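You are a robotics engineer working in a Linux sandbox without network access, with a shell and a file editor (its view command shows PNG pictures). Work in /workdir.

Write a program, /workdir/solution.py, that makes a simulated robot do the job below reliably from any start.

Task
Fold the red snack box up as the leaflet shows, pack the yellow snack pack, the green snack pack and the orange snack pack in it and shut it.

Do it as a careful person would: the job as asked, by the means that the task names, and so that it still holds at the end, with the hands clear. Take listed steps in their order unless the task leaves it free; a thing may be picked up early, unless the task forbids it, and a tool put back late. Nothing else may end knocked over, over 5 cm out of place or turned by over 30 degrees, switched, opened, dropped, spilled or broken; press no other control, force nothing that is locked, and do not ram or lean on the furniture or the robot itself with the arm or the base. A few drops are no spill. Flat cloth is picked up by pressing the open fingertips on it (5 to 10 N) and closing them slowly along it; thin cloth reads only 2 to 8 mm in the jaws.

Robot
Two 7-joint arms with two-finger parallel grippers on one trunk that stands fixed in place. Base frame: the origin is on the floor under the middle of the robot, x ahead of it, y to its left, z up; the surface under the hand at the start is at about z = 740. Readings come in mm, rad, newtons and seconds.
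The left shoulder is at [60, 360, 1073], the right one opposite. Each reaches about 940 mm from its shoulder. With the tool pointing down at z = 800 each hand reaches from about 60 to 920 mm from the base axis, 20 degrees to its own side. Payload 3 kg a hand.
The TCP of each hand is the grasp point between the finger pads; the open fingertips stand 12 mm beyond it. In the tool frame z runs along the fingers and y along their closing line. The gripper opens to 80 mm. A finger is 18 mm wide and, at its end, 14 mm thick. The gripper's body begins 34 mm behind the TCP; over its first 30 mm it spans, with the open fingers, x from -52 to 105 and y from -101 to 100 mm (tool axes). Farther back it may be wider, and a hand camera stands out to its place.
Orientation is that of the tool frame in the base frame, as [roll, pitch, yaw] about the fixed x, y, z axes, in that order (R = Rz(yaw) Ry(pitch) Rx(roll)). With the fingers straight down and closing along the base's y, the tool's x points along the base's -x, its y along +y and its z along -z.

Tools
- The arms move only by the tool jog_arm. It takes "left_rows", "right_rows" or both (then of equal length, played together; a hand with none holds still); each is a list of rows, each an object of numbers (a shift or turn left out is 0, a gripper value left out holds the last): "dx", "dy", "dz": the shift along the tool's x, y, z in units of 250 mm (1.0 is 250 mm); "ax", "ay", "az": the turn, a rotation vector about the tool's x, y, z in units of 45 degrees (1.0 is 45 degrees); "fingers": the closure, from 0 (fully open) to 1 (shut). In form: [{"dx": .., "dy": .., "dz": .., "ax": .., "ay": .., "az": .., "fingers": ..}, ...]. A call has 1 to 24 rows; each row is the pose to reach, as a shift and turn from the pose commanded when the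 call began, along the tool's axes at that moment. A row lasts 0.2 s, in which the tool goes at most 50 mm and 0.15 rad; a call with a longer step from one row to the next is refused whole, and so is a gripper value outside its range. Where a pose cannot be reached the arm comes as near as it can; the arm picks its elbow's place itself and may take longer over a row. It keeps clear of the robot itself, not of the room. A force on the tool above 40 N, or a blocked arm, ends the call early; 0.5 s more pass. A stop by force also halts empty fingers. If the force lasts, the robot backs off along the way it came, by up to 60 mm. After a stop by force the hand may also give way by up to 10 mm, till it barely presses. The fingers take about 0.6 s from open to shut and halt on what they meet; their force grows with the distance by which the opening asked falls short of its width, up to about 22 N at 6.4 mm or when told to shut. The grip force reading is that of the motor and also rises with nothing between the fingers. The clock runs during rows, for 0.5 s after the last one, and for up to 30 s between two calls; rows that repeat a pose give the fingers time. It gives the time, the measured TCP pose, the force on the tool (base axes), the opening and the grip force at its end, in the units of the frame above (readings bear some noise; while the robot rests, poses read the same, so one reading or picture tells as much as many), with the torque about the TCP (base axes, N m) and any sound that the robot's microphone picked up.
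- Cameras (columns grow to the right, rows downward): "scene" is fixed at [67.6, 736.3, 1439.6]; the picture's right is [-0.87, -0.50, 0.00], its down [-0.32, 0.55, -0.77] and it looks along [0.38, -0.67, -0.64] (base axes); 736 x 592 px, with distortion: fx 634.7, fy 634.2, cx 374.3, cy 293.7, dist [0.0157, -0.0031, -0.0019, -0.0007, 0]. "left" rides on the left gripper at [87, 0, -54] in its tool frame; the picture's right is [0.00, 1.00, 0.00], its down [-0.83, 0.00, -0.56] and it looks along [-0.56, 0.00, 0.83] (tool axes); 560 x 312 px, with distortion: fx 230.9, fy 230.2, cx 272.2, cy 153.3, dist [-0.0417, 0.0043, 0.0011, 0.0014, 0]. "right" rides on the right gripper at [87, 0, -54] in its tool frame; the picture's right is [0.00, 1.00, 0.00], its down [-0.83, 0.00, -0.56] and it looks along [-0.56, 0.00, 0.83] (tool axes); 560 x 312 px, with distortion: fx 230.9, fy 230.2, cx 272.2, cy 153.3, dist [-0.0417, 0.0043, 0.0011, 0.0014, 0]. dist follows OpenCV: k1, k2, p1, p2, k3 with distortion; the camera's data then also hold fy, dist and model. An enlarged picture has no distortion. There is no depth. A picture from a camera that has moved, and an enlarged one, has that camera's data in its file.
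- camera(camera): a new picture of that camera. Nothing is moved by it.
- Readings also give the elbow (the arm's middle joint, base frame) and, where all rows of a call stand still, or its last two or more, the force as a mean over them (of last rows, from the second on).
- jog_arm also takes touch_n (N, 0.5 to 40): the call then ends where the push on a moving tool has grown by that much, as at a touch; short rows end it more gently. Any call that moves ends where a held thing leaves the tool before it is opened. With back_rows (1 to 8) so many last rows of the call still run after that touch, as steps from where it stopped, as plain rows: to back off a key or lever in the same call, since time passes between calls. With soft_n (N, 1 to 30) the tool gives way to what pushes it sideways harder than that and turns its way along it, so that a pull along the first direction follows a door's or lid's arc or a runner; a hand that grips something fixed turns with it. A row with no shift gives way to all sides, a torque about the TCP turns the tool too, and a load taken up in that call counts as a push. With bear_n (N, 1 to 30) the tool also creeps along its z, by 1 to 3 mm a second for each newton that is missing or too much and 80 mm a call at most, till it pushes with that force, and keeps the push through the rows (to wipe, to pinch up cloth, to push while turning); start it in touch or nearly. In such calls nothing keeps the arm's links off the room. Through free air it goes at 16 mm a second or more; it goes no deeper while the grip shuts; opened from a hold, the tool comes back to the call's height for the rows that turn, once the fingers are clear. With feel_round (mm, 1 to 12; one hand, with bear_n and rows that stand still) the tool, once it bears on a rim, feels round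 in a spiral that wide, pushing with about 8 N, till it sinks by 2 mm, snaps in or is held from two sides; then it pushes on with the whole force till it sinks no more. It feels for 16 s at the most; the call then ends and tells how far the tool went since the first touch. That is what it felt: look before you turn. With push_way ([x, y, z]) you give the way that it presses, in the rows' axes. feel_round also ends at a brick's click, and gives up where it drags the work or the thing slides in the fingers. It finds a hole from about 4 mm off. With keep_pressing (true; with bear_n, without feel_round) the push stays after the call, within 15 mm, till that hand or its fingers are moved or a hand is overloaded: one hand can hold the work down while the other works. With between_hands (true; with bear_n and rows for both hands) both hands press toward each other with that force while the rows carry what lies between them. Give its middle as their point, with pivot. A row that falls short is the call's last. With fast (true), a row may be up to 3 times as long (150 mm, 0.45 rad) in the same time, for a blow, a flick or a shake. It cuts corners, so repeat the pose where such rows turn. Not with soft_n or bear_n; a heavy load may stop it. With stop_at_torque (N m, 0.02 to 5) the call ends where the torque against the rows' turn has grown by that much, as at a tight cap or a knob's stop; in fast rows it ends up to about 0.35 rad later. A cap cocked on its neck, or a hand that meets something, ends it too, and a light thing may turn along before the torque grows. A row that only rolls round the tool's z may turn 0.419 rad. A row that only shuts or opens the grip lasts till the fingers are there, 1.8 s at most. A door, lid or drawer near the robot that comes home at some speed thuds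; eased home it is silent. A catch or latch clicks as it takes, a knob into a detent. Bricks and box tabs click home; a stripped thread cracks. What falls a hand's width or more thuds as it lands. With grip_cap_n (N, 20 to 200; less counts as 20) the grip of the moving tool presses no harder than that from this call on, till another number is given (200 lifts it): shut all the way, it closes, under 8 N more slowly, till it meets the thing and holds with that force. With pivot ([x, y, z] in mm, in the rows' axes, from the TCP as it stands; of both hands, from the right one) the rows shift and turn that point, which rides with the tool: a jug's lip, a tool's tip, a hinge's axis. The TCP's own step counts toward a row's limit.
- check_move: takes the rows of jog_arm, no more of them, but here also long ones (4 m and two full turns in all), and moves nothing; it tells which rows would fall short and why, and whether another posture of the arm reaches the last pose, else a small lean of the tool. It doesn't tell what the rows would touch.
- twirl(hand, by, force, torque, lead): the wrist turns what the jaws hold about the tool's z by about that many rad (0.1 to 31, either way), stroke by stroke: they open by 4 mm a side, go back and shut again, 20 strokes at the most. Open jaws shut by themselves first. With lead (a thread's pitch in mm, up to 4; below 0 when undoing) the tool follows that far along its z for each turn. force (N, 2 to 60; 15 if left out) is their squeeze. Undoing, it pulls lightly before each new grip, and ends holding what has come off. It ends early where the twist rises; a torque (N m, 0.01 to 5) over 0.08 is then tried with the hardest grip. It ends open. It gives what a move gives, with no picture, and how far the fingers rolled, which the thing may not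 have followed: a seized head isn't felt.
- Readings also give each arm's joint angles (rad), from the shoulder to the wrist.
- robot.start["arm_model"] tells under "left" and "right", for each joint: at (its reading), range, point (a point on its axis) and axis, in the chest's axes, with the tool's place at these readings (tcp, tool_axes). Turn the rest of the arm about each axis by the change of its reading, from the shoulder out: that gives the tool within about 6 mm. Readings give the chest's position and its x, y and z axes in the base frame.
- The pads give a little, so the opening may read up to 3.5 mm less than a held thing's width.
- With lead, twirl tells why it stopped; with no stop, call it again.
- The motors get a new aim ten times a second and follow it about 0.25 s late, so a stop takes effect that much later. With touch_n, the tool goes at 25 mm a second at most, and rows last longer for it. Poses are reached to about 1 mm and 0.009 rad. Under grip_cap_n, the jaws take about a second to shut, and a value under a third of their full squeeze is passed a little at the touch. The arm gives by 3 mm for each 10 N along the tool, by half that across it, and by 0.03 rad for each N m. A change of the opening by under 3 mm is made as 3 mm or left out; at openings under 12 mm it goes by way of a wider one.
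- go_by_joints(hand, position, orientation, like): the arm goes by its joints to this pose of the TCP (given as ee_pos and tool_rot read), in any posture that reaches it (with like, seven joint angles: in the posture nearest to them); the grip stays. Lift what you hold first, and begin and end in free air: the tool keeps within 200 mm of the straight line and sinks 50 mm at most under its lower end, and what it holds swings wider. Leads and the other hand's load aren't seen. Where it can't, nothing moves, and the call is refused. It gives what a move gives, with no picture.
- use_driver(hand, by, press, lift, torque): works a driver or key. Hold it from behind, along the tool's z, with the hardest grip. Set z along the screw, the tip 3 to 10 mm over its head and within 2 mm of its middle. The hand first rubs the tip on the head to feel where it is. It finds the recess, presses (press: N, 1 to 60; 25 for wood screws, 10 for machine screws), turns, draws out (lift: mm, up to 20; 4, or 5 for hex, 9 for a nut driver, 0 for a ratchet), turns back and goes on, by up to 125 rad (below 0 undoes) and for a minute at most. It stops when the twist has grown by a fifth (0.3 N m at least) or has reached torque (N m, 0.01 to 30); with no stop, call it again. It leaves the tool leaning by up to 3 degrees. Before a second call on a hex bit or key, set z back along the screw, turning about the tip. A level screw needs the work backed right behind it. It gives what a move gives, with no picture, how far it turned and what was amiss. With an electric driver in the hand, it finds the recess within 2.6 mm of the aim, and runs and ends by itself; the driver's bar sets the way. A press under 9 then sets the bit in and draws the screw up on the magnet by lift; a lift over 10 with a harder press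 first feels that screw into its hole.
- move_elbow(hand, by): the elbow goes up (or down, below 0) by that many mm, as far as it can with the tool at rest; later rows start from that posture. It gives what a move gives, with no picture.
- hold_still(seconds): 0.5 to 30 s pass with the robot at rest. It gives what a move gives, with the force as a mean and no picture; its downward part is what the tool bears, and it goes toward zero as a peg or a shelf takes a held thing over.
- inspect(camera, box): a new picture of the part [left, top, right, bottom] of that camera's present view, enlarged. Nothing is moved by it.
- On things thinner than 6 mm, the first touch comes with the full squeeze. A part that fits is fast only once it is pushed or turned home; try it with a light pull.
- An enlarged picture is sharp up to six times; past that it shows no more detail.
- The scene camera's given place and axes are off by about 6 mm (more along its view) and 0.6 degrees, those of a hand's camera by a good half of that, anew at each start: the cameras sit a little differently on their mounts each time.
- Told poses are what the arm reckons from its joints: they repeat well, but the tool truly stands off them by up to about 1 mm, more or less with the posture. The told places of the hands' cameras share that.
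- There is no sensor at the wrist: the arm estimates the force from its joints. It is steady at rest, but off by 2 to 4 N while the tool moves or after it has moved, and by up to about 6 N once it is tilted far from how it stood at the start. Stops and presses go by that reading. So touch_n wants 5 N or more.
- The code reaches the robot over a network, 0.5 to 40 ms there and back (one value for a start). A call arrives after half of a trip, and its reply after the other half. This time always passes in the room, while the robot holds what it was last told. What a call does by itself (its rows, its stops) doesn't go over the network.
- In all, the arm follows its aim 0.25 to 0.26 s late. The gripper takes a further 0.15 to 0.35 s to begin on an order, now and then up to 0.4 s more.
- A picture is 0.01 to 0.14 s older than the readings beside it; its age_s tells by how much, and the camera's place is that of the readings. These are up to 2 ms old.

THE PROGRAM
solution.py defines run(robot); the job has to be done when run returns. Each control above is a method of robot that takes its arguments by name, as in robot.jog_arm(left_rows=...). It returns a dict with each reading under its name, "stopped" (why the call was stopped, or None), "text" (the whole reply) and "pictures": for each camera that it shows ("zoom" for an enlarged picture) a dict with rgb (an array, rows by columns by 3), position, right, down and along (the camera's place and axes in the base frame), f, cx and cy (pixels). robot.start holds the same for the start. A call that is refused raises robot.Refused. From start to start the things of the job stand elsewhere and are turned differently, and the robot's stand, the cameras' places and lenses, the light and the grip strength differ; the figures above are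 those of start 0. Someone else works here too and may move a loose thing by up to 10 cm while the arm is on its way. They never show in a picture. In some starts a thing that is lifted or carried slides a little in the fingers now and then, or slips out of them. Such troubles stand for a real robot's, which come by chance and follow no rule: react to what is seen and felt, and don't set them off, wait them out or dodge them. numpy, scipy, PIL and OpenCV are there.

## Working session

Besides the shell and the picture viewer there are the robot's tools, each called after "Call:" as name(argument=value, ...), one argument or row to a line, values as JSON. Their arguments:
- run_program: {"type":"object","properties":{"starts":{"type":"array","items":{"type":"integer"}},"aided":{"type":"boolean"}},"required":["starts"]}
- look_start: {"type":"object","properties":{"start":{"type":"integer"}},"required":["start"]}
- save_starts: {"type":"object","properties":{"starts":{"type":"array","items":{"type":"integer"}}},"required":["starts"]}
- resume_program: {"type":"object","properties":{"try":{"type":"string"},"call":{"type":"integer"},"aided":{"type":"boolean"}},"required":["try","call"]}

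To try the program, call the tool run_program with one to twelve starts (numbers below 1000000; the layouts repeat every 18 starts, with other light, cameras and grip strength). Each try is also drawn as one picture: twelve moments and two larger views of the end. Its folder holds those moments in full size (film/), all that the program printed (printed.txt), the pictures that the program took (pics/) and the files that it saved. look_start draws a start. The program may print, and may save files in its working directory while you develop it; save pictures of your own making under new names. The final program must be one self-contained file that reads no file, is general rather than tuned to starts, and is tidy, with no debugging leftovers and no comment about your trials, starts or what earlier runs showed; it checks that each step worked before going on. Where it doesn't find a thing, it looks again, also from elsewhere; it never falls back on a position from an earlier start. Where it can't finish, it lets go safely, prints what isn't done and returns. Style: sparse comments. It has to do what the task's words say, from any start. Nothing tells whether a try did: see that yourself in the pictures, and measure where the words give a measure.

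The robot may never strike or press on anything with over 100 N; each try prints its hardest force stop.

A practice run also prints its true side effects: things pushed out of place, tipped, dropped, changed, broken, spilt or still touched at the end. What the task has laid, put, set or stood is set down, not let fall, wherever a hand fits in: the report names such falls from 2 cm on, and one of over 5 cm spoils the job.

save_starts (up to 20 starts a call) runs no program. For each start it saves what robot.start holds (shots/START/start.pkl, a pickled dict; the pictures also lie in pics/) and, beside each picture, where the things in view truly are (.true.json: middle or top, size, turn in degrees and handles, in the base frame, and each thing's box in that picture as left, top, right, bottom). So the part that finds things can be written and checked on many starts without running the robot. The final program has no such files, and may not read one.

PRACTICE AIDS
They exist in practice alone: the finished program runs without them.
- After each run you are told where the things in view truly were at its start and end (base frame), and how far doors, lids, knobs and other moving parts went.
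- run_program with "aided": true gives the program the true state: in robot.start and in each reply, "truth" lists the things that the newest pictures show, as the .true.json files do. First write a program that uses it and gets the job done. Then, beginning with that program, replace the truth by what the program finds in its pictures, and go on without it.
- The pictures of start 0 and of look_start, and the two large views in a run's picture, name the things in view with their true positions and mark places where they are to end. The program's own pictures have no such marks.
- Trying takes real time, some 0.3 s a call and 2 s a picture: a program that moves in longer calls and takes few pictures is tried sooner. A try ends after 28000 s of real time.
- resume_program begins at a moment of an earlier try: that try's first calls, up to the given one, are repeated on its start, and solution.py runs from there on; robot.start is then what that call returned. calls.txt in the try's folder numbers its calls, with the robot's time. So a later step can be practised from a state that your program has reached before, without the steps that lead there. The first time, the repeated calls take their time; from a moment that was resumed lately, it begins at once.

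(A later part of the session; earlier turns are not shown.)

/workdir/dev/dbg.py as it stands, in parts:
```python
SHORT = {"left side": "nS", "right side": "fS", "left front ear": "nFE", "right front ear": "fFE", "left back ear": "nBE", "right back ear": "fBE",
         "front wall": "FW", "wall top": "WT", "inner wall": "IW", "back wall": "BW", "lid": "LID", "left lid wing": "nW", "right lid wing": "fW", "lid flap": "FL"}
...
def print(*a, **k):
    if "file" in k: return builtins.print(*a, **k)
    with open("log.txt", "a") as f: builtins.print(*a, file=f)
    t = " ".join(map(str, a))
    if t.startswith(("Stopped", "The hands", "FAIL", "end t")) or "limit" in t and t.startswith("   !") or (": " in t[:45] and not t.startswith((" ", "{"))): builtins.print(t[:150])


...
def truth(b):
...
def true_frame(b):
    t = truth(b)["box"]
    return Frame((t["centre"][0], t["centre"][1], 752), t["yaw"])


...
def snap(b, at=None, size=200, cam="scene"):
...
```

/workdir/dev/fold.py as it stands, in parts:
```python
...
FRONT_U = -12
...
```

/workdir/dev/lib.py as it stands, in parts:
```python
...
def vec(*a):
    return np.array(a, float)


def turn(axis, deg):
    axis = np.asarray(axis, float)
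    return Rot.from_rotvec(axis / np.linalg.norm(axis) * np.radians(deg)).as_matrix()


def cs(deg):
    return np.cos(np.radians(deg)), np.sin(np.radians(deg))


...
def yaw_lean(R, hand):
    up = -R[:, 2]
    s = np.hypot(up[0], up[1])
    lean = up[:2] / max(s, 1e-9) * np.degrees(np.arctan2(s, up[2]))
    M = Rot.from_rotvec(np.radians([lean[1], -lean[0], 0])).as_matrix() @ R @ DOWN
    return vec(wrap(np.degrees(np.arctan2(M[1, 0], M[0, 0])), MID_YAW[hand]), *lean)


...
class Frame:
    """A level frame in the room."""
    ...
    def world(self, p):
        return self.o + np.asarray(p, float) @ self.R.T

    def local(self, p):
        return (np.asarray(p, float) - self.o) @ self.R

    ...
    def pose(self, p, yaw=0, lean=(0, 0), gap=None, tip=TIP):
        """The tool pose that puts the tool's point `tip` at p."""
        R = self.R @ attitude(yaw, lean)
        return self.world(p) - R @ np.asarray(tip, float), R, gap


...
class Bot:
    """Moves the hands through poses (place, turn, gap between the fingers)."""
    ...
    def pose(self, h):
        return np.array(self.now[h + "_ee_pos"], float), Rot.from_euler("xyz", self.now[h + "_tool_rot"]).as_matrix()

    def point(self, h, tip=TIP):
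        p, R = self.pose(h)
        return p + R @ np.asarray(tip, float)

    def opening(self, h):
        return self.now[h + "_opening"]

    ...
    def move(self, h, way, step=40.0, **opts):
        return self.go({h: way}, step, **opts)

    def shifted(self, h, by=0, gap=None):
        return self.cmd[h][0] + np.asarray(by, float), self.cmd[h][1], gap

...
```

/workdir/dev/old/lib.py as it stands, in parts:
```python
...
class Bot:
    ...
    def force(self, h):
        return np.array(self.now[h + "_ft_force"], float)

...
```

View /tmp/m.png

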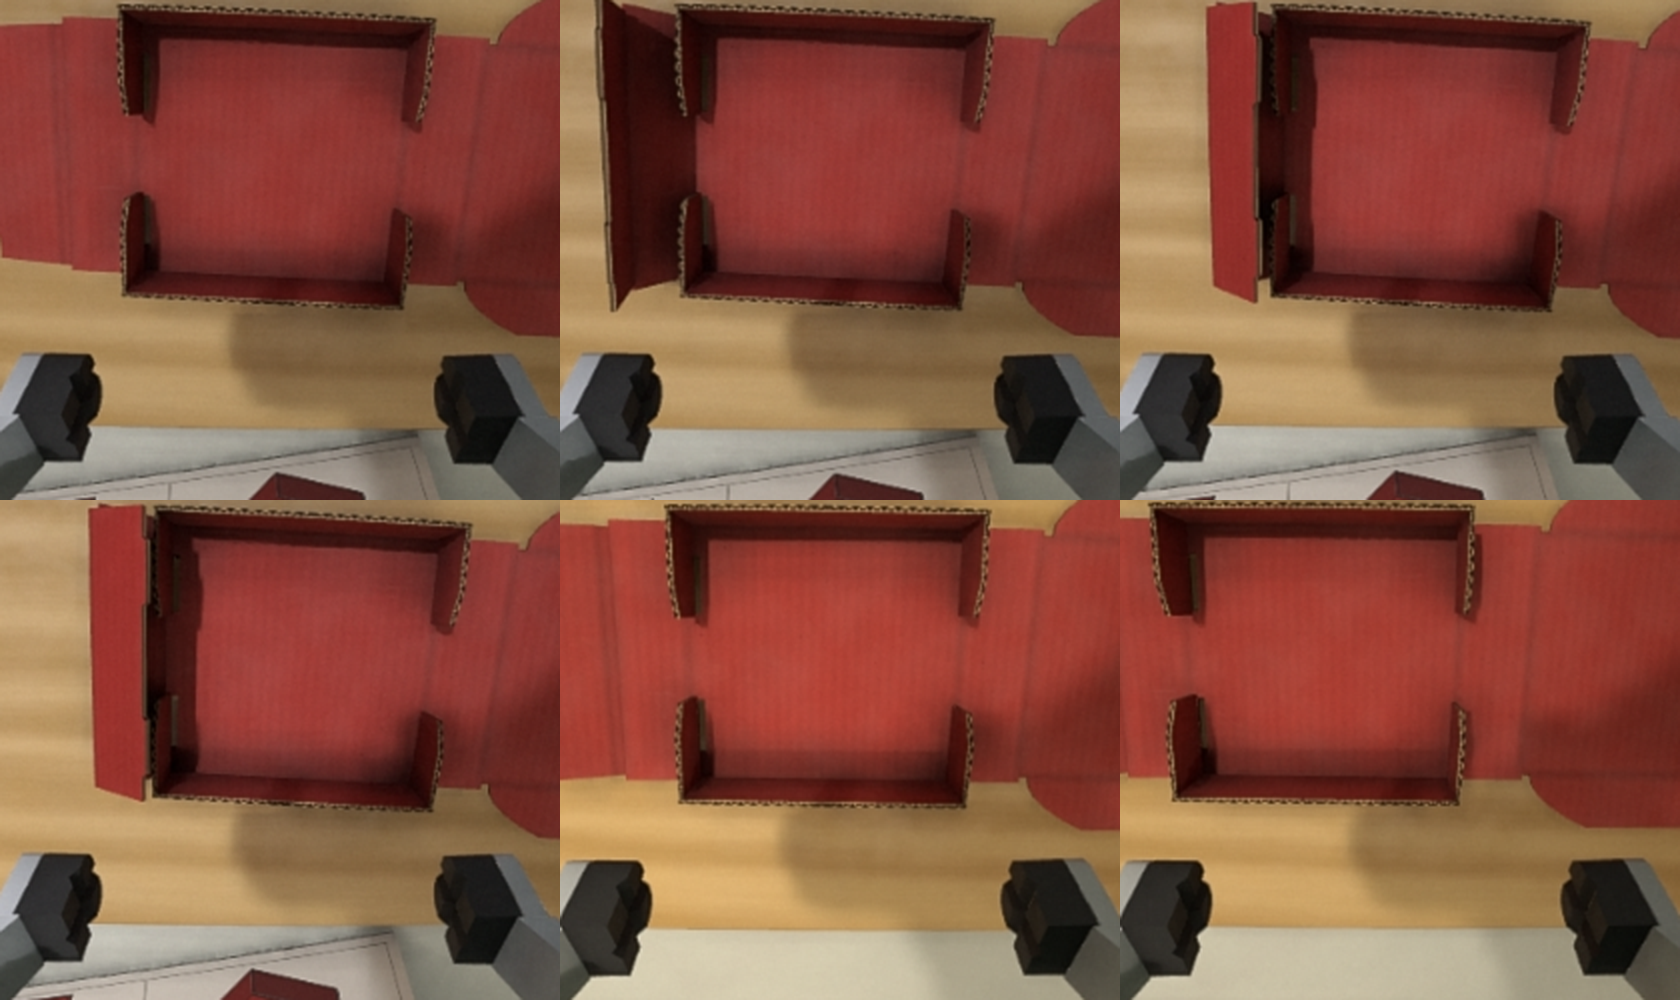

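```bash
cd /workdir/dev && cat dbg.py main.py; ls ../runs | tail -12; tail -40 ../runs/088_start123/solution.py
```

```text
SHORT = {"left side": "nS", "right side": "fS", "left front ear": "nFE", "right front ear": "fFE", "left back ear": "nBE", "right back ear": "fBE",
         "front wall": "FW", "wall top": "WT", "inner wall": "IW", "back wall": "BW", "lid": "LID", "left lid wing": "nW", "right lid wing": "fW", "lid flap": "FL"}


import builtins
def print(*a, **k):
    if "file" in k: return builtins.print(*a, **k)
    with open("log.txt", "a") as f: builtins.print(*a, file=f)
    t = " ".join(map(str, a))
    if t.startswith(("Stopped", "The hands", "FAIL", "end t")) or "limit" in t and t.startswith("   !") or (": " in t[:45] and not t.startswith((" ", "{"))): builtins.print(t[:150])


def _trace(self, part, opts):
    self.ncall = getattr(self, "ncall", 0) + 1
    t = self.now["text"]
    head = t[:t.find("t: ")].strip() if not t.startswith("t: ") else ""
    tail = [l for l in t.split("\n") if not l.startswith(("t:", "left_", "right_", "chest", "left joints", "right joints"))]
    msg = " ".join(l for l in tail if not l.startswith("stops so far"))
    if "bear_n" in opts and not self.now["stopped"]: msg = t[t.find("heard"):].split("\n")[0] if "heard" in t else ""
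    if "held thing left" in msg and len(msg) < 125: msg = "(left tool)"
    E = self.__dict__.setdefault("E", {})
    with open("joints.txt", "a") as f:
        for h in part: f.write("%.1f %s %s\n" % (self.now["t"], h, " ".join("%.3f" % x for x in (*self.now[h + "_joint angles"], *self.now[h + "_elbow"], *self.pose(h)[0], *yaw_lean(self.pose(h)[1], h)))))
    for h in HANDS:
        e = np.array(self.now[h + "_elbow"]); p = self.pose(h)[0]
        sh = vec(60, 360 if h == "left" else -360, 1073); w = p - 210 * self.pose(h)[1][:, 2]
        ax = (w - sh) / np.linalg.norm(w - sh); r = e - sh - ax * ((e - sh) @ ax); up = Z - ax * ax[2]
        sw = np.degrees(np.arctan2(np.cross(up, r) @ ax, up @ r)) * (-1 if h == "left" else 1)
        if abs(sw) > 40 and abs(sw - E.get(h, 0)) > 10:
            print("   elbow t=%.0f %s swing %.0f at %s" % (self.now["t"], h, sw, e.round())); E[h] = sw
    if "heard" in t: print("   HEARD", t[t.find("heard"):].split("\n")[0]); msg = msg.replace("heard", "")
    if "passed its limit" in msg: msg = msg[:msg.find("(the read")] + " L%s R%s" % (self.force("left"), self.force("right"))
    if msg and msg != "(left tool)" and "click" not in msg and not ("touch_n" in opts and "as much as was asked" in msg and len(msg) < 175):
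        print("   ! t=%.1f" % self.now["t"], msg[:260])
    for h, v in part.items():
        e = self.pose(h)[0] - v[-1][0]
        if not self.now["stopped"] and np.linalg.norm(e) > 16:
            print("   ! t=%.1f" % self.now["t"], h, "off by", e, "F", self.force(h))
Bot.trace = _trace


def truth(b):
    T = b.__dict__.setdefault("T", {})
    b.fresh = set()
    for t in b.now.get("truth") or []:
        n = t["name"].replace("red snack box ", "").replace("order box ", "").replace("red snack ", "").replace(" snack pack", "")
        T[n] = t; b.fresh.add(n)
    return T


def true_frame(b):
    t = truth(b)["box"]
    return Frame((t["centre"][0], t["centre"][1], 752), t["yaw"])


GAPS = True
def st(b, tag, h=None, F=None, tip=TIP):
    T = truth(b); L0 = b.__dict__.setdefault('L0', {})
    s = "%s t=%.0f" % (tag, b.now["t"])
    if h:
        s += " %s F%s" % ((F or ROOM).local(b.point(h, tip)), b.force(h))
        if GAPS: s += " gap %.1f/%.0fN" % (b.opening(h), b.now[h + "_grasp_force"])
    if "box" in T:
        s += " box %d,%d,%d y%d t%d" % (*T["box"]["centre"], T["box"]["yaw"], T["box"]["tilt"])
    s += " " + " ".join("%s=%.0f" % (SHORT[n], T[n]["now"]) for n in SHORT if n in b.fresh and (abs(T[n]["now"] - L0.get(n, 0)) > 1.5 or tag == "end"))
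    L0.update({n: T[n]["now"] for n in SHORT if n in b.fresh and abs(T[n]["now"] - L0.get(n, 0)) > 1.5})
    if "lid" in b.fresh and "back wall" not in b.fresh and "box" in T:
        p = true_frame(b).local(T["lid"]["centre"]); L = T["lid"]["now"]
        s += " bw~%.0f" % (np.degrees(np.arctan2(p[2] - 1.5, p[1] - 91.8) - np.arctan2(86.5 * cs(L)[1], 49 + 86.5 * cs(L)[0])))
    print(s)


def snap(b, at=None, size=200, cam="scene"):
    if at is None:
        b.now.update(b.robot.camera(camera=cam))
        return b.now["pictures"][cam]
    if not hasattr(b, "scene"):
        b.scene = b.robot.start.get("pictures", {}).get("scene") or snap(b)
    c = b.scene
    d = np.asarray(at, float) - c["position"]
    z = d @ c["along"]
    u, v = c["cx"] + c["f"] * (d @ c["right"]) / z, c["cy"] + c["f"] * (d @ c["down"]) / z
    r = c["f"] * size / z
    box = [max(0, u - r), max(0, v - 0.8 * r), min(736, u + r), min(592, v + 0.8 * r)]
    b.now.update(b.robot.inspect(camera="scene", box=[int(x) for x in box]))
    return b.now["pictures"]["zoom"]


from scipy.spatial import cKDTree


def _box(x, y, z, s=7):
    g = [np.linspace(a, c, max(2, int((c - a) / s) + 1)) for a, c in (x, y, z)]
    P = np.stack(np.meshgrid(*g, indexing="ij"), -1)
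    m = np.ones(P.shape[:3], bool); m[1:-1, 1:-1, 1:-1] = False
    return P[m]


_a = np.radians(np.arange(0, 360, 10))
_BODY = np.vstack([_box((-30, 30), (-101, 101), (-100, -34)), _box((-52, -30), (-25, 25), (-100, -34)), _box((30, 115), (-22, 22), (-90, -45))] +
                  [np.c_[55 * np.cos(_a), 55 * np.sin(_a), np.full(36, z)] for z in range(-270, -100, 10)])


def hand_points(p, R, gap):
    f = [_box((-9, 9), sorted((s * gap / 2, s * (gap / 2 + w))), z, 5) for s in (-1, 1) for w, z in ((14, (-8, 12)), (25, (-34, -20)))]
    return p + np.vstack([_BODY] + f) @ R.T


def _clear(self, part):
    worst = (1e9, 0)
    n = len(next(iter(part.values())))
    for k in sorted(set(range(0, n, 3)) | {n - 1}):
        P = []
        for h in HANDS:
            p, R, g = part[h][k] if h in part else (*self.pose(h), None)
            P.append((p, R, self.now[h + "_opening"] if g is None else g))
        if np.linalg.norm(P[0][0] - P[1][0]) > 400: continue
        d = cKDTree(hand_points(*P[0])).query(hand_points(*P[1]), distance_upper_bound=40)[0].min()
        worst = min(worst, (d, k))
    if worst[0] < 6: print("   HANDS %.0f mm apart, row %d, t=%.1f" % (*worst, self.now["t"]))


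def _trace2(self, part, opts):
    _trace(self, part, opts); _clear(self, part)
Bot.trace = _trace2


def tag(b, name):
    pass


np.set_printoptions(precision=1, suppress=True)
Bot.force = lambda self, h: np.array(self.now[h + "_ft_force"], float)
_call = Bot.call
def _call2(self, tool, **a):
    self.n = getattr(self, "n", 0) + 1
    _call(self, tool, **a); truth(self)
Bot.call = _call2
import pickle, copy
LOG = []
_look = Bot.look
def _look2(self, h):
    v = _look(self, h)
    LOG.append(dict(hand=h, cam=v.c, pose=self.pose(h), gap=self.opening(h), mount=self.mounts[h].copy(), truth=copy.deepcopy(truth(self)), n=self.n, stage=getattr(self, "stage", "")))
    return v
Bot.look = _look2
NAMES = {n.replace("left", "near").replace("right", "far").replace("lid wing", "wing").replace("lid flap", "flap").replace("front wall", "front").replace("wall top", "rim").replace("inner wall", "inner").replace("back wall", "back"): n for n in SHORT}


def seen(job, view, state, share, panels):
    b = job.b; T = truth(b)
    LOG[-1].update(before=dict(job.box), state=dict(state), share=share, panels=panels)
    s = "SEE#%d %s share %.2f at %.1f %.1f %.1f" % (len(LOG) - 1, view.hand[0], share, state["x"], state["y"], state["yaw"])
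    if "box" in T:
        s += " err %.1f %.1f %.1f" % (state["x"] - T["box"]["centre"][0], state["y"] - T["box"]["centre"][1], state["yaw"] - T["box"]["yaw"])
    print(s, " ".join("%s=%.0f(%s)" % (SHORT[NAMES[n]], state[n], "%.0f" % T[NAMES[n]]["now"] if NAMES[n] in T else "?") for n in panels))


def rep(job, what):
    T = truth(job.b)
    if what == "board":
        t = T.get("board"); print("board", job.board.o, job.board.yaw, t and (t["centre"], t["yaw"]))
    elif what == "ears":
        print("EARS", " ".join("%s=%.0f(%.0f)" % (SHORT[NAMES[n]], job.box[n], T[NAMES[n]]["now"] if NAMES[n] in T else -999) for n in EARS.values()))
    else:
        print("PACKS#%d" % (len(LOG) - 1), " | ".join("%s %s" % (n[0], job.F.local(P.o)[:2].round()) + (" err %s %.0f" % ((P.o - T[n]["centre"])[:2].round(), wrap(P.yaw - T[n]["yaw"], 0, 180)) if n in T else "") for n, P in job.packs.items()))


def fail(job):
    st(job.b, "FAIL call %d" % job.b.n); snap(job.b, job.F.world((0, 50, 40)), 260)


def mark(job, name):
    b = job.b; b.stage = name
    print("=== %s call %d t=%.0f" % (name, getattr(b, "n", 0), b.now["t"]))
    print("#STATE", repr(dict(step=name, box={k: round(float(v), 2) for k, v in job.box.items()}, mounts={h: m.round(3).tolist() for h, m in b.mounts.items()},
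                          board=job.board and (job.board.o.round(1).tolist(), job.board.yaw), packs={n: (P.o.round(1).tolist(), round(P.yaw, 1)) for n, P in job.packs.items()})), file=open("states.txt", "a"))


RESUME = None
def resume(job, steps):
    if RESUME:
        job.box = dict(RESUME["box"]); job.board = Frame(*RESUME["board"]); job.packs = {n: Frame(*p) for n, p in RESUME["packs"].items()}
        for h in HANDS: job.b.mounts[h][:] = RESUME["mounts"][h]
        steps = steps[[n for n, _ in steps].index(RESUME["step"]):]
    if PRE: steps = [("pre", lambda: PRE(job))] + steps
    return steps[:[n for n, _ in steps].index(UNTIL) + 1] if UNTIL else steps
UNTIL = PRE = None


def finish(job):
    snap(job.b, job.F.world((0, 0, 30)), 170); st(job.b, "end")
    pickle.dump(LOG, open("views.pkl", "wb"))


FAULTS = []
_st = st
def st(b, tag, *a):
    _st(b, tag, *a)
    if FAULTS and tag.startswith(FAULTS[0]):
        raise Trouble("injected at " + FAULTS.pop(0))


def tp(job):
    T = truth(job.b)
    print("   true", " | ".join("%s %s y%d t%d" % (n[0], job.F.local(T[n]["centre"]).round(), T[n]["yaw"], T[n]["tilt"]) for n in PACKS if n in T))


DROPS = []
_carry = carry_pack
def carry_pack(b, P, offset, F, v):
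    drop = DROPS and DROPS.pop(0)
    if drop:
        b.move("right", [b.shifted("right", 70 * Z), F.pose((*drop[:2], 72), drop[2])], 25)
        b.grip("right", 60)
        raise Trouble("injected drop at %s" % (drop,))
    _carry(b, P, offset, F, v)


def tp2(b, F):
    T = truth(b)
    print("      ", " | ".join("%s %s" % (SHORT[n], F.local(T[n]["centre"])[1:].round()) for n in ("back wall", "lid", "lid flap") if n in b.fresh))

_inner = run
def run(robot):
    try: _inner(robot)
    except Exception:
        pickle.dump(LOG, open("views.pkl", "wb")); raise
085_start123
085_start124
085_start125
086_start123
087_start123
088_start123
089_start126
089_start127
089_start128
089_start129
089_start130
089_start143
_carry = carry_pack
def carry_pack(b, P, offset, F, v):
    drop = DROPS and DROPS.pop(0)
    if drop:
        b.move("right", [b.shifted("right", 70 * Z), F.pose((*drop[:2], 72), drop[2])], 25)
        b.grip("right", 60)
        raise Trouble("injected drop at %s" % (drop,))
    _carry(b, P, offset, F, v)


def tp2(b, F):
    T = truth(b)
    print("      ", " | ".join("%s %s" % (SHORT[n], F.local(T[n]["centre"])[1:].round()) for n in ("back wall", "lid", "lid flap") if n in b.fresh))


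def run(robot):
    b = Bot(robot); h = "right"
    b.bear("left", HOLD_N, keep_pressing=True); b.holder = "left"
    snap(b, (400, 200, 780), 250); G = true_frame(b)
    st(b, "start", h, G, (0, 14, 12))
    OLD = [(-193, 11, -10), (-183, 21, -20), (-171, 34, -25), (-164, 43, -27)]
    NEW = [(-193, 11, -10), (-183, 21, -20), (-174, 35.5, -25), (-166.5, 45, -27)]
    for name, W, dv, slow in (("new", NEW, 0, 1), ("new", NEW, 2, 1), ("new", NEW, 2, 0), ("new", NEW, 2, 0), ("new", NEW, 2, 0), ("old", OLD, 0, 1), ("old", OLD, 2, 1), ("old", OLD, 2, 0), ("old", OLD, 2, 0), ("old", OLD, 2, 0)):
        snap(b, (400, 200, 780), 250); F = true_frame(b).sub((0, dv, 0), 0)
        outer = lambda v, z, lean=0: F.pose((FRONT_U, v, z), 0, (0, lean), 0, (0, 14, 12))
        out = []
        try:
            if slow:
                b.move(h, [outer(*W[0])], 4)
                for p, q in zip(W, W[1:]):
                    for k in (1 / 3, 2 / 3, 1):
                        b.move(h, [outer(*(vec(*p) + (vec(*q) - p) * k))], 2); out.append("%.0f" % np.linalg.norm(b.force(h)))
            else:
                b.move(h, [outer(*w) for w in W], 4); out.append("%.0f" % np.linalg.norm(b.force(h)))
        except Trouble as e:
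            print("trouble", e)
        y0 = F.o[1] - dv
        b.move(h, [outer(*w) for w in W[::-1]] + [outer(-205, 8)], 8)
        snap(b, (400, 200, 780), 250); T = truth(b)
        print("%s: dv %d F %s slip %.1f FW %.0f WT %.0f %s" % (name, dv, " ".join(out), true_frame(b).o[1] - y0, T["front wall"]["now"], T["wall top"]["now"], ""))
```

```bash
cd /workdir/dev && cat > pr1.py <<'E'

def run(robot):
    b = Bot(robot); h = "right"; b.holder = "left"
    builtins.print(robot.start["text"][:150].replace("\n", " | "))
    yaw = yaw_lean(b.pose(h)[1], h)[0]
    F = Frame(b.point(h, (0, 14, 12)) - turn(Z, yaw) @ vec(FRONT_U, -205, 8), yaw)
    def s(tag):
        snap(b, F.world((0, -130, 30)), 150); snap(b, cam="right"); T = truth(b)
        builtins.print(tag, F.local(b.point(h, (0, 14, 12))), "R", b.force(h), "L", b.force("left"), "box", F.local(T["box"]["centre"]), " ".join("%s=%.0f" % (SHORT[n], T[n]["now"]) for n in ("front wall", "wall top", "inner wall") if n in T))
    floor = -0.5
    def outer(v, z, lean=0, gap=0):
        return F.pose((FRONT_U, v, z), 0, (0, lean), gap, (0, gap / 2 + 14, 12))
    def arc(a, r, gap=0):
        return outer(-91.3 - r * cs(a)[0], floor + r * cs(a)[1], -min(30, a), gap)
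    builtins.print(F.o, F.yaw)
    try:
        s("out")
        b.move(h, [outer(-193, 11, -10), outer(-183, 21, -20), outer(-174, 35.5, -25), outer(-166.5, 45, -27)], 4); s("under")
        b.move(h, [arc(a, 84) for a in range(35, 56, 5)]); s("55")
        b.move(h, [b.shifted(h, gap=60)] * 2); s("open")
        b.move(h, [arc(a, 83, 60) for a in (76, 80, 85, 90)]); s("90")
        for v, z, gap in ((-80, 80, 60), (-69, 74, 60), (-62, 67, 50), (-56, 62, 43), (-50, 58, 38)):
            b.move(h, [outer(v, z, -30, gap)], 7); s("roll")
    except Trouble as e:
        builtins.print(e); s("trouble")
E
cat lib.py see.py fold.py pack.py lid.py job.py dbg.py pr1.py > ../solution.py
```

```text
(no output)
```

Call:
resume_program(
  try="089_start126",
  call=155,
  aided=true,
)

```text
start 126: the program ran to its end; ended at 354 s after 30 calls; force stops 0; side effects: order is still touched; order lid is still touched; picture: runs/090_start126/film.png
truly, at the start (base frame, mm): red snack box middle [435.0, 100.0, 753.0], turned -5.0 degrees; yellow snack pack middle [572.0, -180.0, 762.0], turned -95.0 degrees; red snack box inside top [435.0, 102.0, 755.0], turned -5.0 degrees; green snack pack middle [419.0, -254.0, 762.0], turned -88.0 degrees; orange snack pack middle [360.0, -230.0, 762.0], turned -89.0 degrees; order box leaflet middle [758.0, 45.0, 873.0], turned -79.0 degrees; red snack box right side middle [545.0, 90.0, 753.0], turned to 0.0 degrees (shut 90.0, open 0.0); red snack box right back ear middle [556.0, 205.0, 753.0], turned to 0.0 degrees (shut 90.0, open 0.0); red snack box right front ear middle [534.0, -27.0, 753.0], turned to -0.0 degrees (shut 90.0, open 0.0); order box board middle [445.0, 70.0, 746.0], turned -90.0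 degrees; red snack box back wall middle [446.0, 216.0, 753.0], turned to -0.0 degrees (shut 90.0, open 0.0); red snack box right lid wing middle [557.0, 320.0, 753.0], turned to 0.0 degrees (shut 90.0, open 0.0); red snack box front wall middle [424.0, -15.0, 753.0], turned to -0.0 degrees (shut 90.0, open 0.0); red snack box wall top middle [421.0, -43.0, 753.0], turned to -0.0 degrees (shut 90.0, open 0.0); red snack box inner wall middle [418.0, -70.0, 753.0], turned to 0.0 degrees (shut 90.0, open 0.0); red snack box lid middle [456.0, 327.0, 753.0], turned to 0.0 degrees (shut 90.0, open 0.0)
truly, at the end (base frame, mm): red snack box middle [399.0, 110.0, 753.0], turned -3.0 degrees; yellow snack pack middle [572.0, -180.0, 762.0], turned -95.0 degrees; red snack box inside top [399.0, 112.0, 755.0], turned -3.0 degrees; red snack box back wall middle [405.0, 227.0, 753.0], turned to -0.0 degrees (shut 90.0, open 0.0); red snack box right back ear middle [462.0, 196.0, 778.0], turned to 88.6 degrees (shut 90.0, open 0.0); red snack box left back ear middle [345.0, 202.0, 777.0], turned to 88.7 degrees (shut 90.0, open 0.0); red snack box lid middle [410.0, 337.0, 753.0], turned to 0.0 degrees (shut 90.0, open 0.0); red snack box left side middle [313.0, 115.0, 778.0], turned to 91.9 degrees (shut 90.0, open 0.0); red snack box left front ear middle [338.0, 25.0, 777.0], turned to 89.5 degrees (shut 90.0, open 0.0); red snack box right front ear middle [452.0, 19.0, 778.0], turned to 89.6 degrees (shut 90.0, open 0.0); red snack box right side middle [485.0, 106.0, 778.0], turned to 90.3 degrees (shut 90.0, open 0.0); red snack box right lid wing middle [511.0, 336.0, 754.0], turned to 0.2 degrees (shut 90.0, open 0.0); order box board middle [445.0, 70.0, 746.0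], turned -90.0 degrees; red snack box front wall middle [393.0, -3.0, 764.0], turned to 24.7 degrees (shut 90.0, open 0.0); red snack box wall top middle [392.0, -28.0, 777.0], turned to 25.6 degrees (shut 90.0, open 0.0); red snack box left lid wing middle [309.0, 346.0, 754.0], turned to 0.1 degrees (shut 90.0, open 0.0)
truly, parts that move: red snack box right side turns from 90 (shut) to 0 (open) degrees: 0 at the start, 0 to 155 on the way, 90.3 at the end; red snack box right back ear turns from 90 (shut) to 0 (open) degrees: 0 at the start, -59.7 to 152.6 on the way, 88.6 at the end; red snack box right front ear turns from 90 (shut) to 0 (open) degrees: -0 at the start, -52.3 to 154.6 on the way, 89.6 at the end; red snack box back wall turns from 90 (shut) to 0 (open) degrees: -0 at the start, -0.5 to 5.7 on the way, -0 at the end; red snack box right lid wing turns from 90 (shut) to 0 (open) degrees: 0 at the start, 0 to 0.2 on the way, 0.2 at the end; red snack box front wall turns from 90 (shut) to 0 (open) degrees: -0 at the start, -0 to 54.9 on the way, 24.7 at the end; red snack box wall top turns from 90 (shut) to 0 (open) degrees: -0 at the start, -0.1 to 51.4 on the way, 25.6 at the end; red snack box inner wall turns from 90 (shut) to 0 (open) degrees: 0 at the start, -0.6 to 12.5 on the way, 0.6 at the end
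t: 340.7 | left_ee_pos: [420.0, 240.4, 767.2] | left_tool_rot: [3.14, 0.0, -0.049] | left_ft_force: [-0.7, 4.4, 22.0] | left_still pressing with: 20 | left_ft_t
[402.3 175.9 813. ] -2.639287522183338
out [ -12. -205.    8.] R [-0.1 -4.1  0.1] L [-0.7  4.4 22. ] box [ -0.3 -65.  -58. ] FW=26 WT=50 IW=10
under [ -12.2 -165.8   45.1] R [-2.  -2.9  0.4] L [-0.5  4.9 21.2] box [ -0.3 -65.  -50. ] FW=55 WT=43 IW=6
55 [ -12.9 -138.3   68.7] R [-3.2 -0.2 -0.5] L [-1.   4.4 22. ] box [ -0.3 -65.  -60. ] FW=25 WT=26 IW=1
open [ -13.2 -138.8   68.5] R [-1.9 -0.8 -0.3] L [-1.3  4.7 22.7] box [ -0.3 -65.  -60. ] FW=25 WT=26 IW=1
90 [ -12.1 -116.9   67.1] R [-1.5 -1.2  0. ] L [-0.2  3.6 18.6] box [ -0.3 -65.  -60. ] FW=25 WT=26 IW=1
roll [ -12.7 -105.2   64.8] R [-2.  -0.5 -0.1] L [-0.8  4.4 21.1] box [ -0.3 -65.  -60. ] FW=25 WT=26 IW=1
roll [-12.6 -94.5  58.7] R [-3.  -1.6 -1.5] L [-0.8  4.3 21.2] box [ -0.3 -65.  -60. ] FW=25 WT=26 IW=1
roll [-12.9 -82.9  54.7] R [-2.3 -0.8 -2. ] L [-1.   3.7 21.9] box [ -0.3 -65.  -60. ] FW=25 WT=26 IW=1
roll [-13.  -73.7  51.3] R [-2.1  0.  -1.6] L [ 1.1  2.2 20.9] box [ -0.2 -66.  -60. ] FW=25 WT=26 IW=1
roll [-13.2 -65.5  48.5] R [-2.1 -1.4  0.7] L [ 1.1  2.  20.7] box [ -0.2 -66.  -60. ] FW=25 WT=26 IW=1
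```

Call:
resume_program(
  try="089_start127",
  call=165,
  aided=true,
)

```text
start 127: the program ran to its end; ended at 372 s after 30 calls; force stops 0; side effects: order is still touched; order lid is still touched; picture: runs/091_start127/film.png
truly, at the start (base frame, mm): red snack box middle [436.0, 122.0, 753.0], turned 0.0 degrees; yellow snack pack middle [596.0, -211.0, 762.0], turned 39.0 degrees; red snack box inside top [436.0, 123.0, 755.0], turned 0.0 degrees; green snack pack middle [434.0, -172.0, 762.0], turned -92.0 degrees; orange snack pack middle [322.0, -156.0, 762.0], turned -100.0 degrees; red snack box right back ear middle [548.0, 237.0, 753.0], turned to 0.0 degrees (shut 90.0, open 0.0); red snack box right side middle [547.0, 121.0, 753.0], turned to 0.0 degrees (shut 90.0, open 0.0); red snack box back wall middle [437.0, 238.0, 753.0], turned to -0.0 degrees (shut 90.0, open 0.0); order box board middle [436.0, 128.0, 746.0], turned -90.0 degrees; red snack box inner wall middle [435.0, -50.0, 753.0], turned to 0.0 degrees (shut 90.0, open 0.0); red snack box right lid wing middle [539.0, 351.0, 753.0], turned to 0.0 degrees (shut 90.0, open 0.0); red snack box lid middle [438.0, 349.0, 753.0], turned to 0.0 degrees (shut 90.0, open 0.0); red snack box wall top middle [435.0, -22.0, 753.0], turned to -0.0 degrees (shut 90.0, open 0.0); red snack box right front ear middle [546.0, 3.0, 753.0], turned to -0.0 degrees (shut 90.0, open 0.0); red snack box left back ear middle [326.0, 238.0, 753.0], turned to 0.0 degrees (shut 90.0, open 0.0); red snack box front wall middle [435.0, 5.0, 753.0], turned to -0.0 degrees (shut 90.0, open 0.0)
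truly, at the end (base frame, mm): red snack box middle [393.0, 146.0, 753.0], turned -1.0 degrees; yellow snack pack middle [596.0, -211.0, 762.0], turned 39.0 degrees; red snack box inside top [393.0, 147.0, 755.0], turned -1.0 degrees; green snack pack middle [434.0, -172.0, 762.0], turned -92.0 degrees; red snack box back wall middle [395.0, 262.0, 753.0], turned to -0.0 degrees (shut 90.0, open 0.0); red snack box right back ear middle [454.0, 234.0, 778.0], turned to 88.5 degrees (shut 90.0, open 0.0); red snack box left back ear middle [337.0, 236.0, 777.0], turned to 88.6 degrees (shut 90.0, open 0.0); red snack box lid middle [397.0, 373.0, 753.0], turned to 0.0 degrees (shut 90.0, open 0.0); red snack box left side middle [308.0, 147.0, 778.0], turned to 91.9 degrees (shut 90.0, open 0.0); red snack box left front ear middle [335.0, 58.0, 777.0], turned to 89.6 degrees (shut 90.0, open 0.0); order box board middle [436.0, 128.0, 746.0], turned -90.0 degrees; red snack box right lid wing middle [499.0, 374.0, 754.0], turned to 0.2 degrees (shut 90.0, open 0.0); red snack box right front ear middle [449.0, 56.0, 778.0], turned to 89.4 degrees (shut 90.0, open 0.0); red snack box right side middle [480.0, 144.0, 778.0], turned to 90.5 degrees (shut 90.0, open 0.0); red snack box front wall middle [391.0, 29.0, 754.0], turned to 1.9 degrees (shut 90.0, open 0.0); red snack box left lid wing middle [296.0, 378.0, 754.0], turned to 0.0 degrees (shut 90.0, open 0.0)
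truly, parts that move: red snack box right back ear turns from 90 (shut) to 0 (open) degrees: 0 at the start, -60 to 152.5 on the way, 88.5 at the end; red snack box right side turns from 90 (shut) to 0 (open) degrees: 0 at the start, 0 to 155.1 on the way, 90.5 at the end; red snack box back wall turns from 90 (shut) to 0 (open) degrees: -0 at the start, -0.7 to 0.1 on the way, -0 at the end; red snack box inner wall turns from 90 (shut) to 0 (open) degrees: 0 at the start, -1.4 to 13.8 on the way, -0.4 at the end; red snack box right lid wing turns from 90 (shut) to 0 (open) degrees: 0 at the start, 0 to 0.2 on the way, 0.2 at the end; red snack box lid turns from 90 (shut) to 0 (open) degrees: 0 at the start, 0 to 1.4 on the way, 0 at the end; red snack box wall top turns from 90 (shut) to 0 (open) degrees: -0 at the start, -0.1 to 61 on the way, 28.1 at the end; red snack box right front ear turns from 90 (shut) to 0 (open) degrees: -0 at the start, -52.9 to 154.2 on the way, 89.4 at the end
t: 357.8 | left_ee_pos: [411.1, 277.8, 766.9] | left_tool_rot: [3.142, -0.002, -0.017] | left_ft_force: [-0.7, 2.3, 20.7] | left_still pressing with: 20 | left_
[396.1 210.2 813.4] -1.4700957046096192
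out [ -12. -205.    8.] R [-0.7 -3.3 -0.2] L [-0.7  2.3 20.7] box [ -1.4 -64.3 -60.4] FW=14 WT=61 IW=12
under [ -12.  -166.1   45.4] R [-0.8 -0.8 -0.9] L [-1.1  2.3 21.2] box [ -1.4 -64.3 -60.4] FW=2 WT=28 IW=-0
55 [ -12.6 -138.6   68.6] R [ 0.  -1.4 -0.8] L [-1.2  2.6 20.9] box [ -1.4 -64.3 -60.4] FW=2 WT=28 IW=-0
open [ -12.9 -138.5   68.9] R [ 0.1 -0.9 -0.3] L [-1.1  2.3 21.1] box [ -1.4 -64.3 -60.4] FW=2 WT=28 IW=-0
90 [ -11.5 -116.1   67.3] R [-0.2  0.5 -0.8] L [-0.7  2.2 20.3] box [ -1.4 -64.3 -60.4] FW=2 WT=28 IW=-0
roll [ -12.9 -105.    65.3] R [-0.9 -0.8 -0.5] L [-1.2  2.5 21.6] box [ -1.4 -64.3 -60.4] FW=2 WT=28 IW=-0
roll [-12.8 -94.3  59.7] R [-2.1 -0.3 -0.2] L [-1.1  2.2 20.9] box [ -1.4 -64.3 -60.4] FW=2 WT=28 IW=-0
roll [-12.2 -82.5  55.2] R [ 0.   0.5 -0.6] L [-0.8  1.8 21.1] box [ -1.4 -64.3 -60.4] FW=2 WT=28 IW=-0
roll [-12.5 -73.9  51.6] R [ 0.1 -0.2 -0.1] L [-1.   2.1 21.1] box [ -1.4 -64.3 -60.4] FW=2 WT=28 IW=-0
roll [-12.9 -65.7  48.9] R [-0.3  0.1  0. ] L [-0.9  1.8 20.8] box [ -1.4 -64.3 -60.4] FW=2 WT=28 IW=-0
```

```bash
cd /workdir/runs && for d in 083_* 076_* 064_*; do echo "== $d"; awk '/=== lock/{f=1} /=== (fold the back|pack)/{f=0} f' $d/log.txt | grep -E "^(52|out|under|55|90) " | sed -E 's/ t=[0-9]+//; s/ gap [^ ]+//; s/ y-?[0-9]+ t[0-9]+//; s/ +/ /g' | cut -c1-110; done | head -90
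```

```text
== 083_start0
52 [ -11.3 -158.7 62.6] F[ 0.8 -1.4 0.1] box 399,98,753 FW=17 WT=52 IW=14
out [ -11.3 -219.4 8.3] F[-0.6 2.2 0.2] box 399,98,753 FW=2 WT=22 IW=-1
under [ -11.1 -177.8 36.3] F[0.5 0.5 0.1] box 399,98,753 FW=12 WT=38 IW=6
55 [ -11.4 -152.7 62.3] F[ 0.6 -1.4 -0.6] box 399,98,756 FW=27 WT=48 IW=9 BW=2
90 [ -11.5 -129.9 61.5] F[0.1 0.1 1.2] box 399,98,753 FW=70 WT=41 IW=7 BW=-0
== 083_start15
52 [ -11.6 -158.1 62.4] F[ 0.2 -2.2 0.1] box 404,215,754 FW=45 WT=8 IW=7
out [ -11.4 -218.9 8. ] F[-0.9 1.2 0.7] box 404,215,753 FW=18 WT=1 IW=1
under [ -11.2 -178. 38.7] F[-0.6 -6.1 4. ] box 404,215,753 FW=30 WT=8 IW=7
55 [ -11.8 -152. 62.2] F[-2. -0.7 -1.3] box 404,215,754 FW=49
90 [ -11.7 -129.8 61.3] F[-0.8 -0.3 0.3] box 404,215,753 FW=87 WT=6 IW=5
== 083_start2
52 [ -11.9 -157.7 62.3] F[ 0.1 -3.8 1.4] box 424,239,753 FW=45 WT=9 IW=8
out [ -12. -218.7 8.4] F[ 0.6 -0.8 0.3] box 424,239,753 FW=18 WT=1 IW=1
under [ -11.3 -178.1 38.6] F[-1.8 -9.1 6.1] box 425,240,753 FW=29 WT=8 IW=7
55 [ -11.3 -151.5 61.8] F[ 1.1 -2.6 1.6] box 425,240,753 FW=49
90 [ -11.8 -129. 60.8] F[ 2. -1.5 2.1] box 425,239,753 FW=87 IW=5
== 083_start3
52 [ -11.4 -158.7 62.8] F[-0.2 -4.5 -1.2] box 389,217,753 FW=17 WT=51 IW=14
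out [ -11.5 -218.9 7.5] F[ 0.6 -1.3 -0.2] box 389,217,753 FW=3 WT=21 IW=-1
under [ -11.4 -176.9 36.5] F[-1.1 -2.1 -2.1] box 389,217,754 FW=11 WT=38 IW=6
55 [ -11.8 -152.4 61.9] F[-1.6 -4.4 -2. ] box 389,217,756 FW=27 WT=46 IW=9
90 [ -11.2 -129.4 61.8] F[ 0.3 -3.2 -1. ] box 389,217,753 FW=70 WT=40
== 083_start5
52 [ -10.9 -159.1 62. ] F[ 2. -3.2 2.9] box 578,155,753 FW=17 WT=52 IW=14
out [ -11.2 -220.3 7.1] F[-0.1 -1.5 2.5] box 578,155,753 FW=3 WT=22 IW=-0
under [ -12. -177.3 36.6] F[-0.1 -4.8 1.3] box 579,155,754 FW=12 WT=39 IW=6
55 [ -11.5 -153. 61.5] F[-2.5 -4.2 1.3] box 579,155,756 FW=25 WT=49 IW=9 BW=2
90 [ -11.4 -129.8 61.3] F[-1.5 -3.5 2.4] box 579,155,753 FW=71 WT=41 IW=7 BW=-0
== 083_start7
52 [ -12.3 -158. 62.3] F[ 1.3 -4.2 2.5] box 402,165,753 FW=17 WT=52 IW=14
out [ -11.5 -219.4 8.1] F[ 1.5 -2.1 2.2] box 402,165,753 FW=3 WT=22 IW=-1
under [ -12.1 -176.7 36.5] F[ 0.1 -2.7 3.8] box 402,164,753 FW=11 WT=40 IW=7
55 [ -12. -152.1 61.7] F[-1.4 -2.9 0.6] box 402,164,756 FW=26 WT=49 IW=9
90 [ -12.2 -129.9 61.4] F[ 1.5 -1.4 3.7] box 402,164,753 FW=69 WT=42 IW=7
== 076_start1
52 [ -12.8 -158.2 62.4] F[-2.3 -5.2 -1.3] box 394,146,753 FW=44 WT=9 IW=8
out [ -12.9 -218.9 7.6] F[-0.2 -0.1 1.2] box 394,146,753 FW=18 WT=1 IW=1
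under [ -12. -178.8 38.2] F[-2.7 -7.9 3.4] box 394,146,753 FW=29 WT=8 IW=7
55 [ -11.9 -151.9 62. ] F[ 0.2 -4.1 -0.7] box 394,146,753 FW=48
90 [ -12.6 -129.6 60.6] F[-0.3 -1.5 -1.5] box 394,146,754 FW=87 WT=6 IW=5
== 076_start115
52 [ -12. -158.4 62.4] F[ 0.3 -4. 1.3] box 401,162,753 FW=16 WT=51 IW=13
out [ -11. -218.8 7.8] F[-0.3 0. 1. ] box 401,162,753 FW=2 WT=22 IW=-1
under [ -11.7 -177.1 36.2] F[ 0.5 -2. -0.8] box 402,162,754 FW=10 WT=39 IW=7
55 [ -11.9 -152.2 61.1] F[-1.7 -3.1 0.1] box 402,162,756 FW=25 WT=50 IW=10
90 [ -11.9 -130.1 61.1] F[ 0.3 -1.5 1.7] box 401,162,753 FW=68 WT=43 IW=8
== 076_start117
52 [ -11.5 -158.3 62.2] F[ 0.7 -3.4 3.3] box 400,156,753 FW=17 WT=51 IW=14
out [ -11.9 -219.7 8.1] F[1.3 0.5 2.3] box 400,156,753 FW=3 WT=21 IW=-1
under [ -12.2 -176.8 36.5] F[ 0.3 -2. 0.8] box 400,156,753 FW=12 WT=38 IW=6
55 [ -11.7 -152.1 61.6] F[ 0.9 -3.8 3. ] box 400,156,755 FW=27 WT=47 IW=9
90 [ -11.6 -129.8 60.9] F[ 2. -2.5 2.2] box 400,156,753 FW=69 WT=42
== 076_start2
52 [ -11.7 -157.8 62.6] F[-0.1 -3.1 1.4] box 425,244,753 FW=17 WT=52 IW=14
out [ -11.7 -219.1 8. ] F[ 0.9 -2. 0.1] box 425,244,753 FW=3 WT=22 IW=-0
under [ -11.6 -176.6 36.3] F[-0.1 -2.8 2.6] box 425,244,753 FW=11 WT=38 IW=6
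55 [ -12. -152.2 61.8] F[ 0.1 -3. 1. ] box 426,244,756 FW=26 WT=48 IW=9 BW=2
90 [ -11.7 -129.3 61.2] F[ 1.1 -2.9 2.6] box 426,244,753 FW=70 WT=42 IW=7 BW=-0
== 076_start3
52 [ -11.7 -158.5 63.1] F[-1.8 -5.4 -1.2] box 392,213,753 FW=18 WT=50 IW=14
out [ -11.7 -219. 7.9] F[-0.2 -1.4 -0.4] box 392,213,753 FW=3 WT=21 IW=-1
under [ -11.5 -176.9 36.7] F[-1.2 -3.2 -1. ] box 392,213,753 FW=12 WT=38 IW=6
55 [ -11.6 -152.4 62.6] F[-0.4 -4.1 -3.2] box 392,213,756 FW=27 WT=47 IW=9
90 [ -11.1 -130.3 61.7] F[ 1.2 -2.6 0.2] box 392,213,753 FW=70 WT=40 IW=7
== 076_start5
52 [ -11.5 -159.2 62.3] F[ 1. -3.9 1. ] box 576,154,753 FW=18 WT=50 IW=14
out [ -11.9 -220. 7.3] F[-1.4 -1.1 1.2] box 576,154,753 FW=3 WT=20 IW=-1
under [ -11.9 -177.3 36.3] F[-0.2 -3. 1.7] box 576,154,753 FW=12 WT=37 IW=6
55 [ -12. -152.9 61.1] F[-1.1 -4.5 1.4] box 576,154,755 FW=28 WT=46 IW=9
90 [ -11.7 -130.7 60.6] F[-1.9 -4.1 3.4] box 576,154,753 FW=68 WT=42
== 064_start1
52 [ -12.1 -159.4 62.5] F[ 0.4 -4.1 -0.6] box 395,144,753 FW=44 WT=9 IW=8
out [ -12.2 -219.8 7.5] F[ 0.1 -0.2 0.8] box 395,144,753 FW=17 WT=1 IW=1
under [ -12.2 -184.8 27.4] F[ 0. -7.2 0.5] box 395,145,753 FW=26 WT=4 IW=3
55 [ -12.1 -152.5 62. ] F[-0.4 -4.3 -1.3] box 395,145,754 FW=48 WT=9 IW=8
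90 [ -12.2 -129.9 61.1] F[-1. -2.4 -2.7] box 395,145,753 FW=86 WT=6 IW=5
== 064_start10
52 [ -11.3 -157.9 62.6] F[-2.3 -3.3 0.6] box 394,177,753 FW=16 WT=53 IW=14
out [ -11.6 -219.3 7.9] F[-0.8 0.9 0.3] box 394,177,753 FW=1 WT=23 IW=-1
under [ -12.1 -182.7 27.2] F[-2.8 0.8 -0.2] box 394,177,754 FW=7 WT=35 IW=5
55 [ -11.2 -152.2 61.8] F[-2. -2.1 -0.2] box 394,177,756 FW=26 WT=49 IW=9 BW=2
90 [ -11.4 -129.7 61.8] F[ 0.5 -0.5 0.9] box 394,177,753 FW=70 WT=42 IW=7 BW=-0
== 064_start11
52 [ -11.4 -159. 62.4] F[ 1.5 -1.1 2.1] box 402,176,753 FW=16 WT=51 IW=13
out [ -10.8 -219. 7.8] F[0.4 0.2 3.4] box 402,176,753 FW=2 WT=21 IW=-1
under [ -11.4 -183.1 26.8] F[-1.8 -1.9 1.2] box 402,176,753 FW=7 WT=35 IW=5
55 [ -11.2 -152.4 61.4] F[ 0.7 -1.9 1.8] box 402,176,755 FW=27 WT=47 IW=9
90 [ -11.2 -129.6 61.3] F[ 2.2 -1.1 3.5] box 402,176,753 FW=70 WT=41
```

```bash
cd /workdir/dev && cat > pr2.py <<'E'

def run(robot):
    b = Bot(robot); h = "right"
    t = robot.start["text"]; builtins.print(t[:t.find("left_ee_pos")].replace("\n", " | "), "R", b.force(h), "L", b.force("left"))
    snap(b, b.point(h), 150); snap(b, cam="right"); snap(b, cam="left"); snap(b); T = truth(b); F = true_frame(b)
    builtins.print(F.local(b.point(h, (0, 14 + b.opening(h) / 2, 12))), b.opening(h), "box", T["box"]["centre"], T["box"]["yaw"], " ".join("%s=%.0f" % (SHORT[n], T[n]["now"]) for n in ("front wall", "wall top", "inner wall") if n in T))
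E
cat lib.py see.py fold.py pack.py lid.py job.py dbg.py pr2.py > ../solution.py
```

```text
(no output)
```

Call:
resume_program(
  try="089_start126",
  call=157,
  aided=true,
)

```text
start 126: the program ran to its end; ended at 344 s after 5 calls; force stops 0; side effects: order is still touched; order inner is still touched; order lid is still touched; picture: runs/092_start126/film.png
truly, at the start (base frame, mm): red snack box middle [435.0, 100.0, 753.0], turned -5.0 degrees; yellow snack pack middle [572.0, -180.0, 762.0], turned -95.0 degrees; red snack box inside top [435.0, 102.0, 755.0], turned -5.0 degrees; green snack pack middle [419.0, -254.0, 762.0], turned -88.0 degrees; orange snack pack middle [360.0, -230.0, 762.0], turned -89.0 degrees; order box leaflet middle [758.0, 45.0, 873.0], turned -79.0 degrees; red snack box right side middle [545.0, 90.0, 753.0], turned to 0.0 degrees (shut 90.0, open 0.0); red snack box right back ear middle [556.0, 205.0, 753.0], turned to 0.0 degrees (shut 90.0, open 0.0); red snack box right front ear middle [534.0, -27.0, 753.0], turned to -0.0 degrees (shut 90.0, open 0.0); order box board middle [445.0, 70.0, 746.0], turned -90.0 degrees; red snack box back wall middle [446.0, 216.0, 753.0], turned to -0.0 degrees (shut 90.0, open 0.0); red snack box right lid wing middle [557.0, 320.0, 753.0], turned to 0.0 degrees (shut 90.0, open 0.0); red snack box front wall middle [424.0, -15.0, 753.0], turned to -0.0 degrees (shut 90.0, open 0.0); red snack box wall top middle [421.0, -43.0, 753.0], turned to -0.0 degrees (shut 90.0, open 0.0); red snack box inner wall middle [418.0, -70.0, 753.0], turned to 0.0 degrees (shut 90.0, open 0.0); red snack box lid middle [456.0, 327.0, 753.0], turned to 0.0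 degrees (shut 90.0, open 0.0)
truly, at the end (base frame, mm): red snack box middle [399.0, 111.0, 753.0], turned -3.0 degrees; yellow snack pack middle [572.0, -180.0, 762.0], turned -95.0 degrees; red snack box inside top [399.0, 112.0, 755.0], turned -3.0 degrees; green snack pack middle [419.0, -254.0, 762.0], turned -88.0 degrees; red snack box back wall middle [404.0, 227.0, 753.0], turned to -0.0 degrees (shut 90.0, open 0.0); red snack box wall top middle [393.0, 1.0, 802.0], turned to 48.0 degrees (shut 90.0, open 0.0); red snack box inner wall middle [394.0, 16.0, 825.0], turned to 8.9 degrees (shut 90.0, open 0.0); red snack box front wall middle [394.0, 9.0, 776.0], turned to 66.3 degrees (shut 90.0, open 0.0); red snack box right back ear middle [462.0, 197.0, 778.0], turned to 88.7 degrees (shut 90.0, open 0.0); red snack box left front ear middle [338.0, 25.0, 777.0], turned to 89.5 degrees (shut 90.0, open 0.0); red snack box left back ear middle [345.0, 202.0, 777.0], turned to 88.8 degrees (shut 90.0, open 0.0); red snack box lid middle [410.0, 338.0, 753.0], turned to 0.0 degrees (shut 90.0, open 0.0); red snack box right lid wing middle [511.0, 336.0, 754.0], turned to 0.2 degrees (shut 90.0, open 0.0); order box board middle [445.0, 70.0, 746.0], turned -90.0 degrees; red snack box right side middle [485.0, 107.0, 778.0], turned to 90.4 degrees (shut 90.0, open 0.0); red snack box left lid wing middle [309.0, 346.0, 754.0], turned to 0.1 degrees (shut 90.0, open 0.0)
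truly, parts that move: red snack box right side turns from 90 (shut) to 0 (open) degrees: 0 at the start, 0 to 90.4 on the way, 90.4 at the end; red snack box right back ear turns from 90 (shut) to 0 (open) degrees: 0 at the start, 0 to 88.7 on the way, 88.7 at the end; red snack box right front ear turns from 90 (shut) to 0 (open) degrees: -0 at the start, -0 to 89.6 on the way, 89.6 at the end; red snack box back wall turns from 90 (shut) to 0 (open) degrees: -0 at the start, -0 to 0.8 on the way, -0 at the end; red snack box right lid wing turns from 90 (shut) to 0 (open) degrees: 0 at the start, 0 to 0.2 on the way, 0.2 at the end; red snack box front wall turns from 90 (shut) to 0 (open) degrees: -0 at the start, -0 to 66.3 on the way, 66.3 at the end; red snack box wall top turns from 90 (shut) to 0 (open) degrees: -0 at the start, -0 to 50.5 on the way, 48 at the end; red snack box inner wall turns from 90 (shut) to 0 (open) degrees: 0 at the start, 0 to 9.9 on the way, 8.9 at the end
t: 343.5 |  R [ 0.  -2.  -0.1] L [-0.3  3.4 18.9]
[-11.5 -90.7  83.6] 60.2 box [399.0, 111.0, 753.0] -3.0 FW=66 WT=48 IW=9
```

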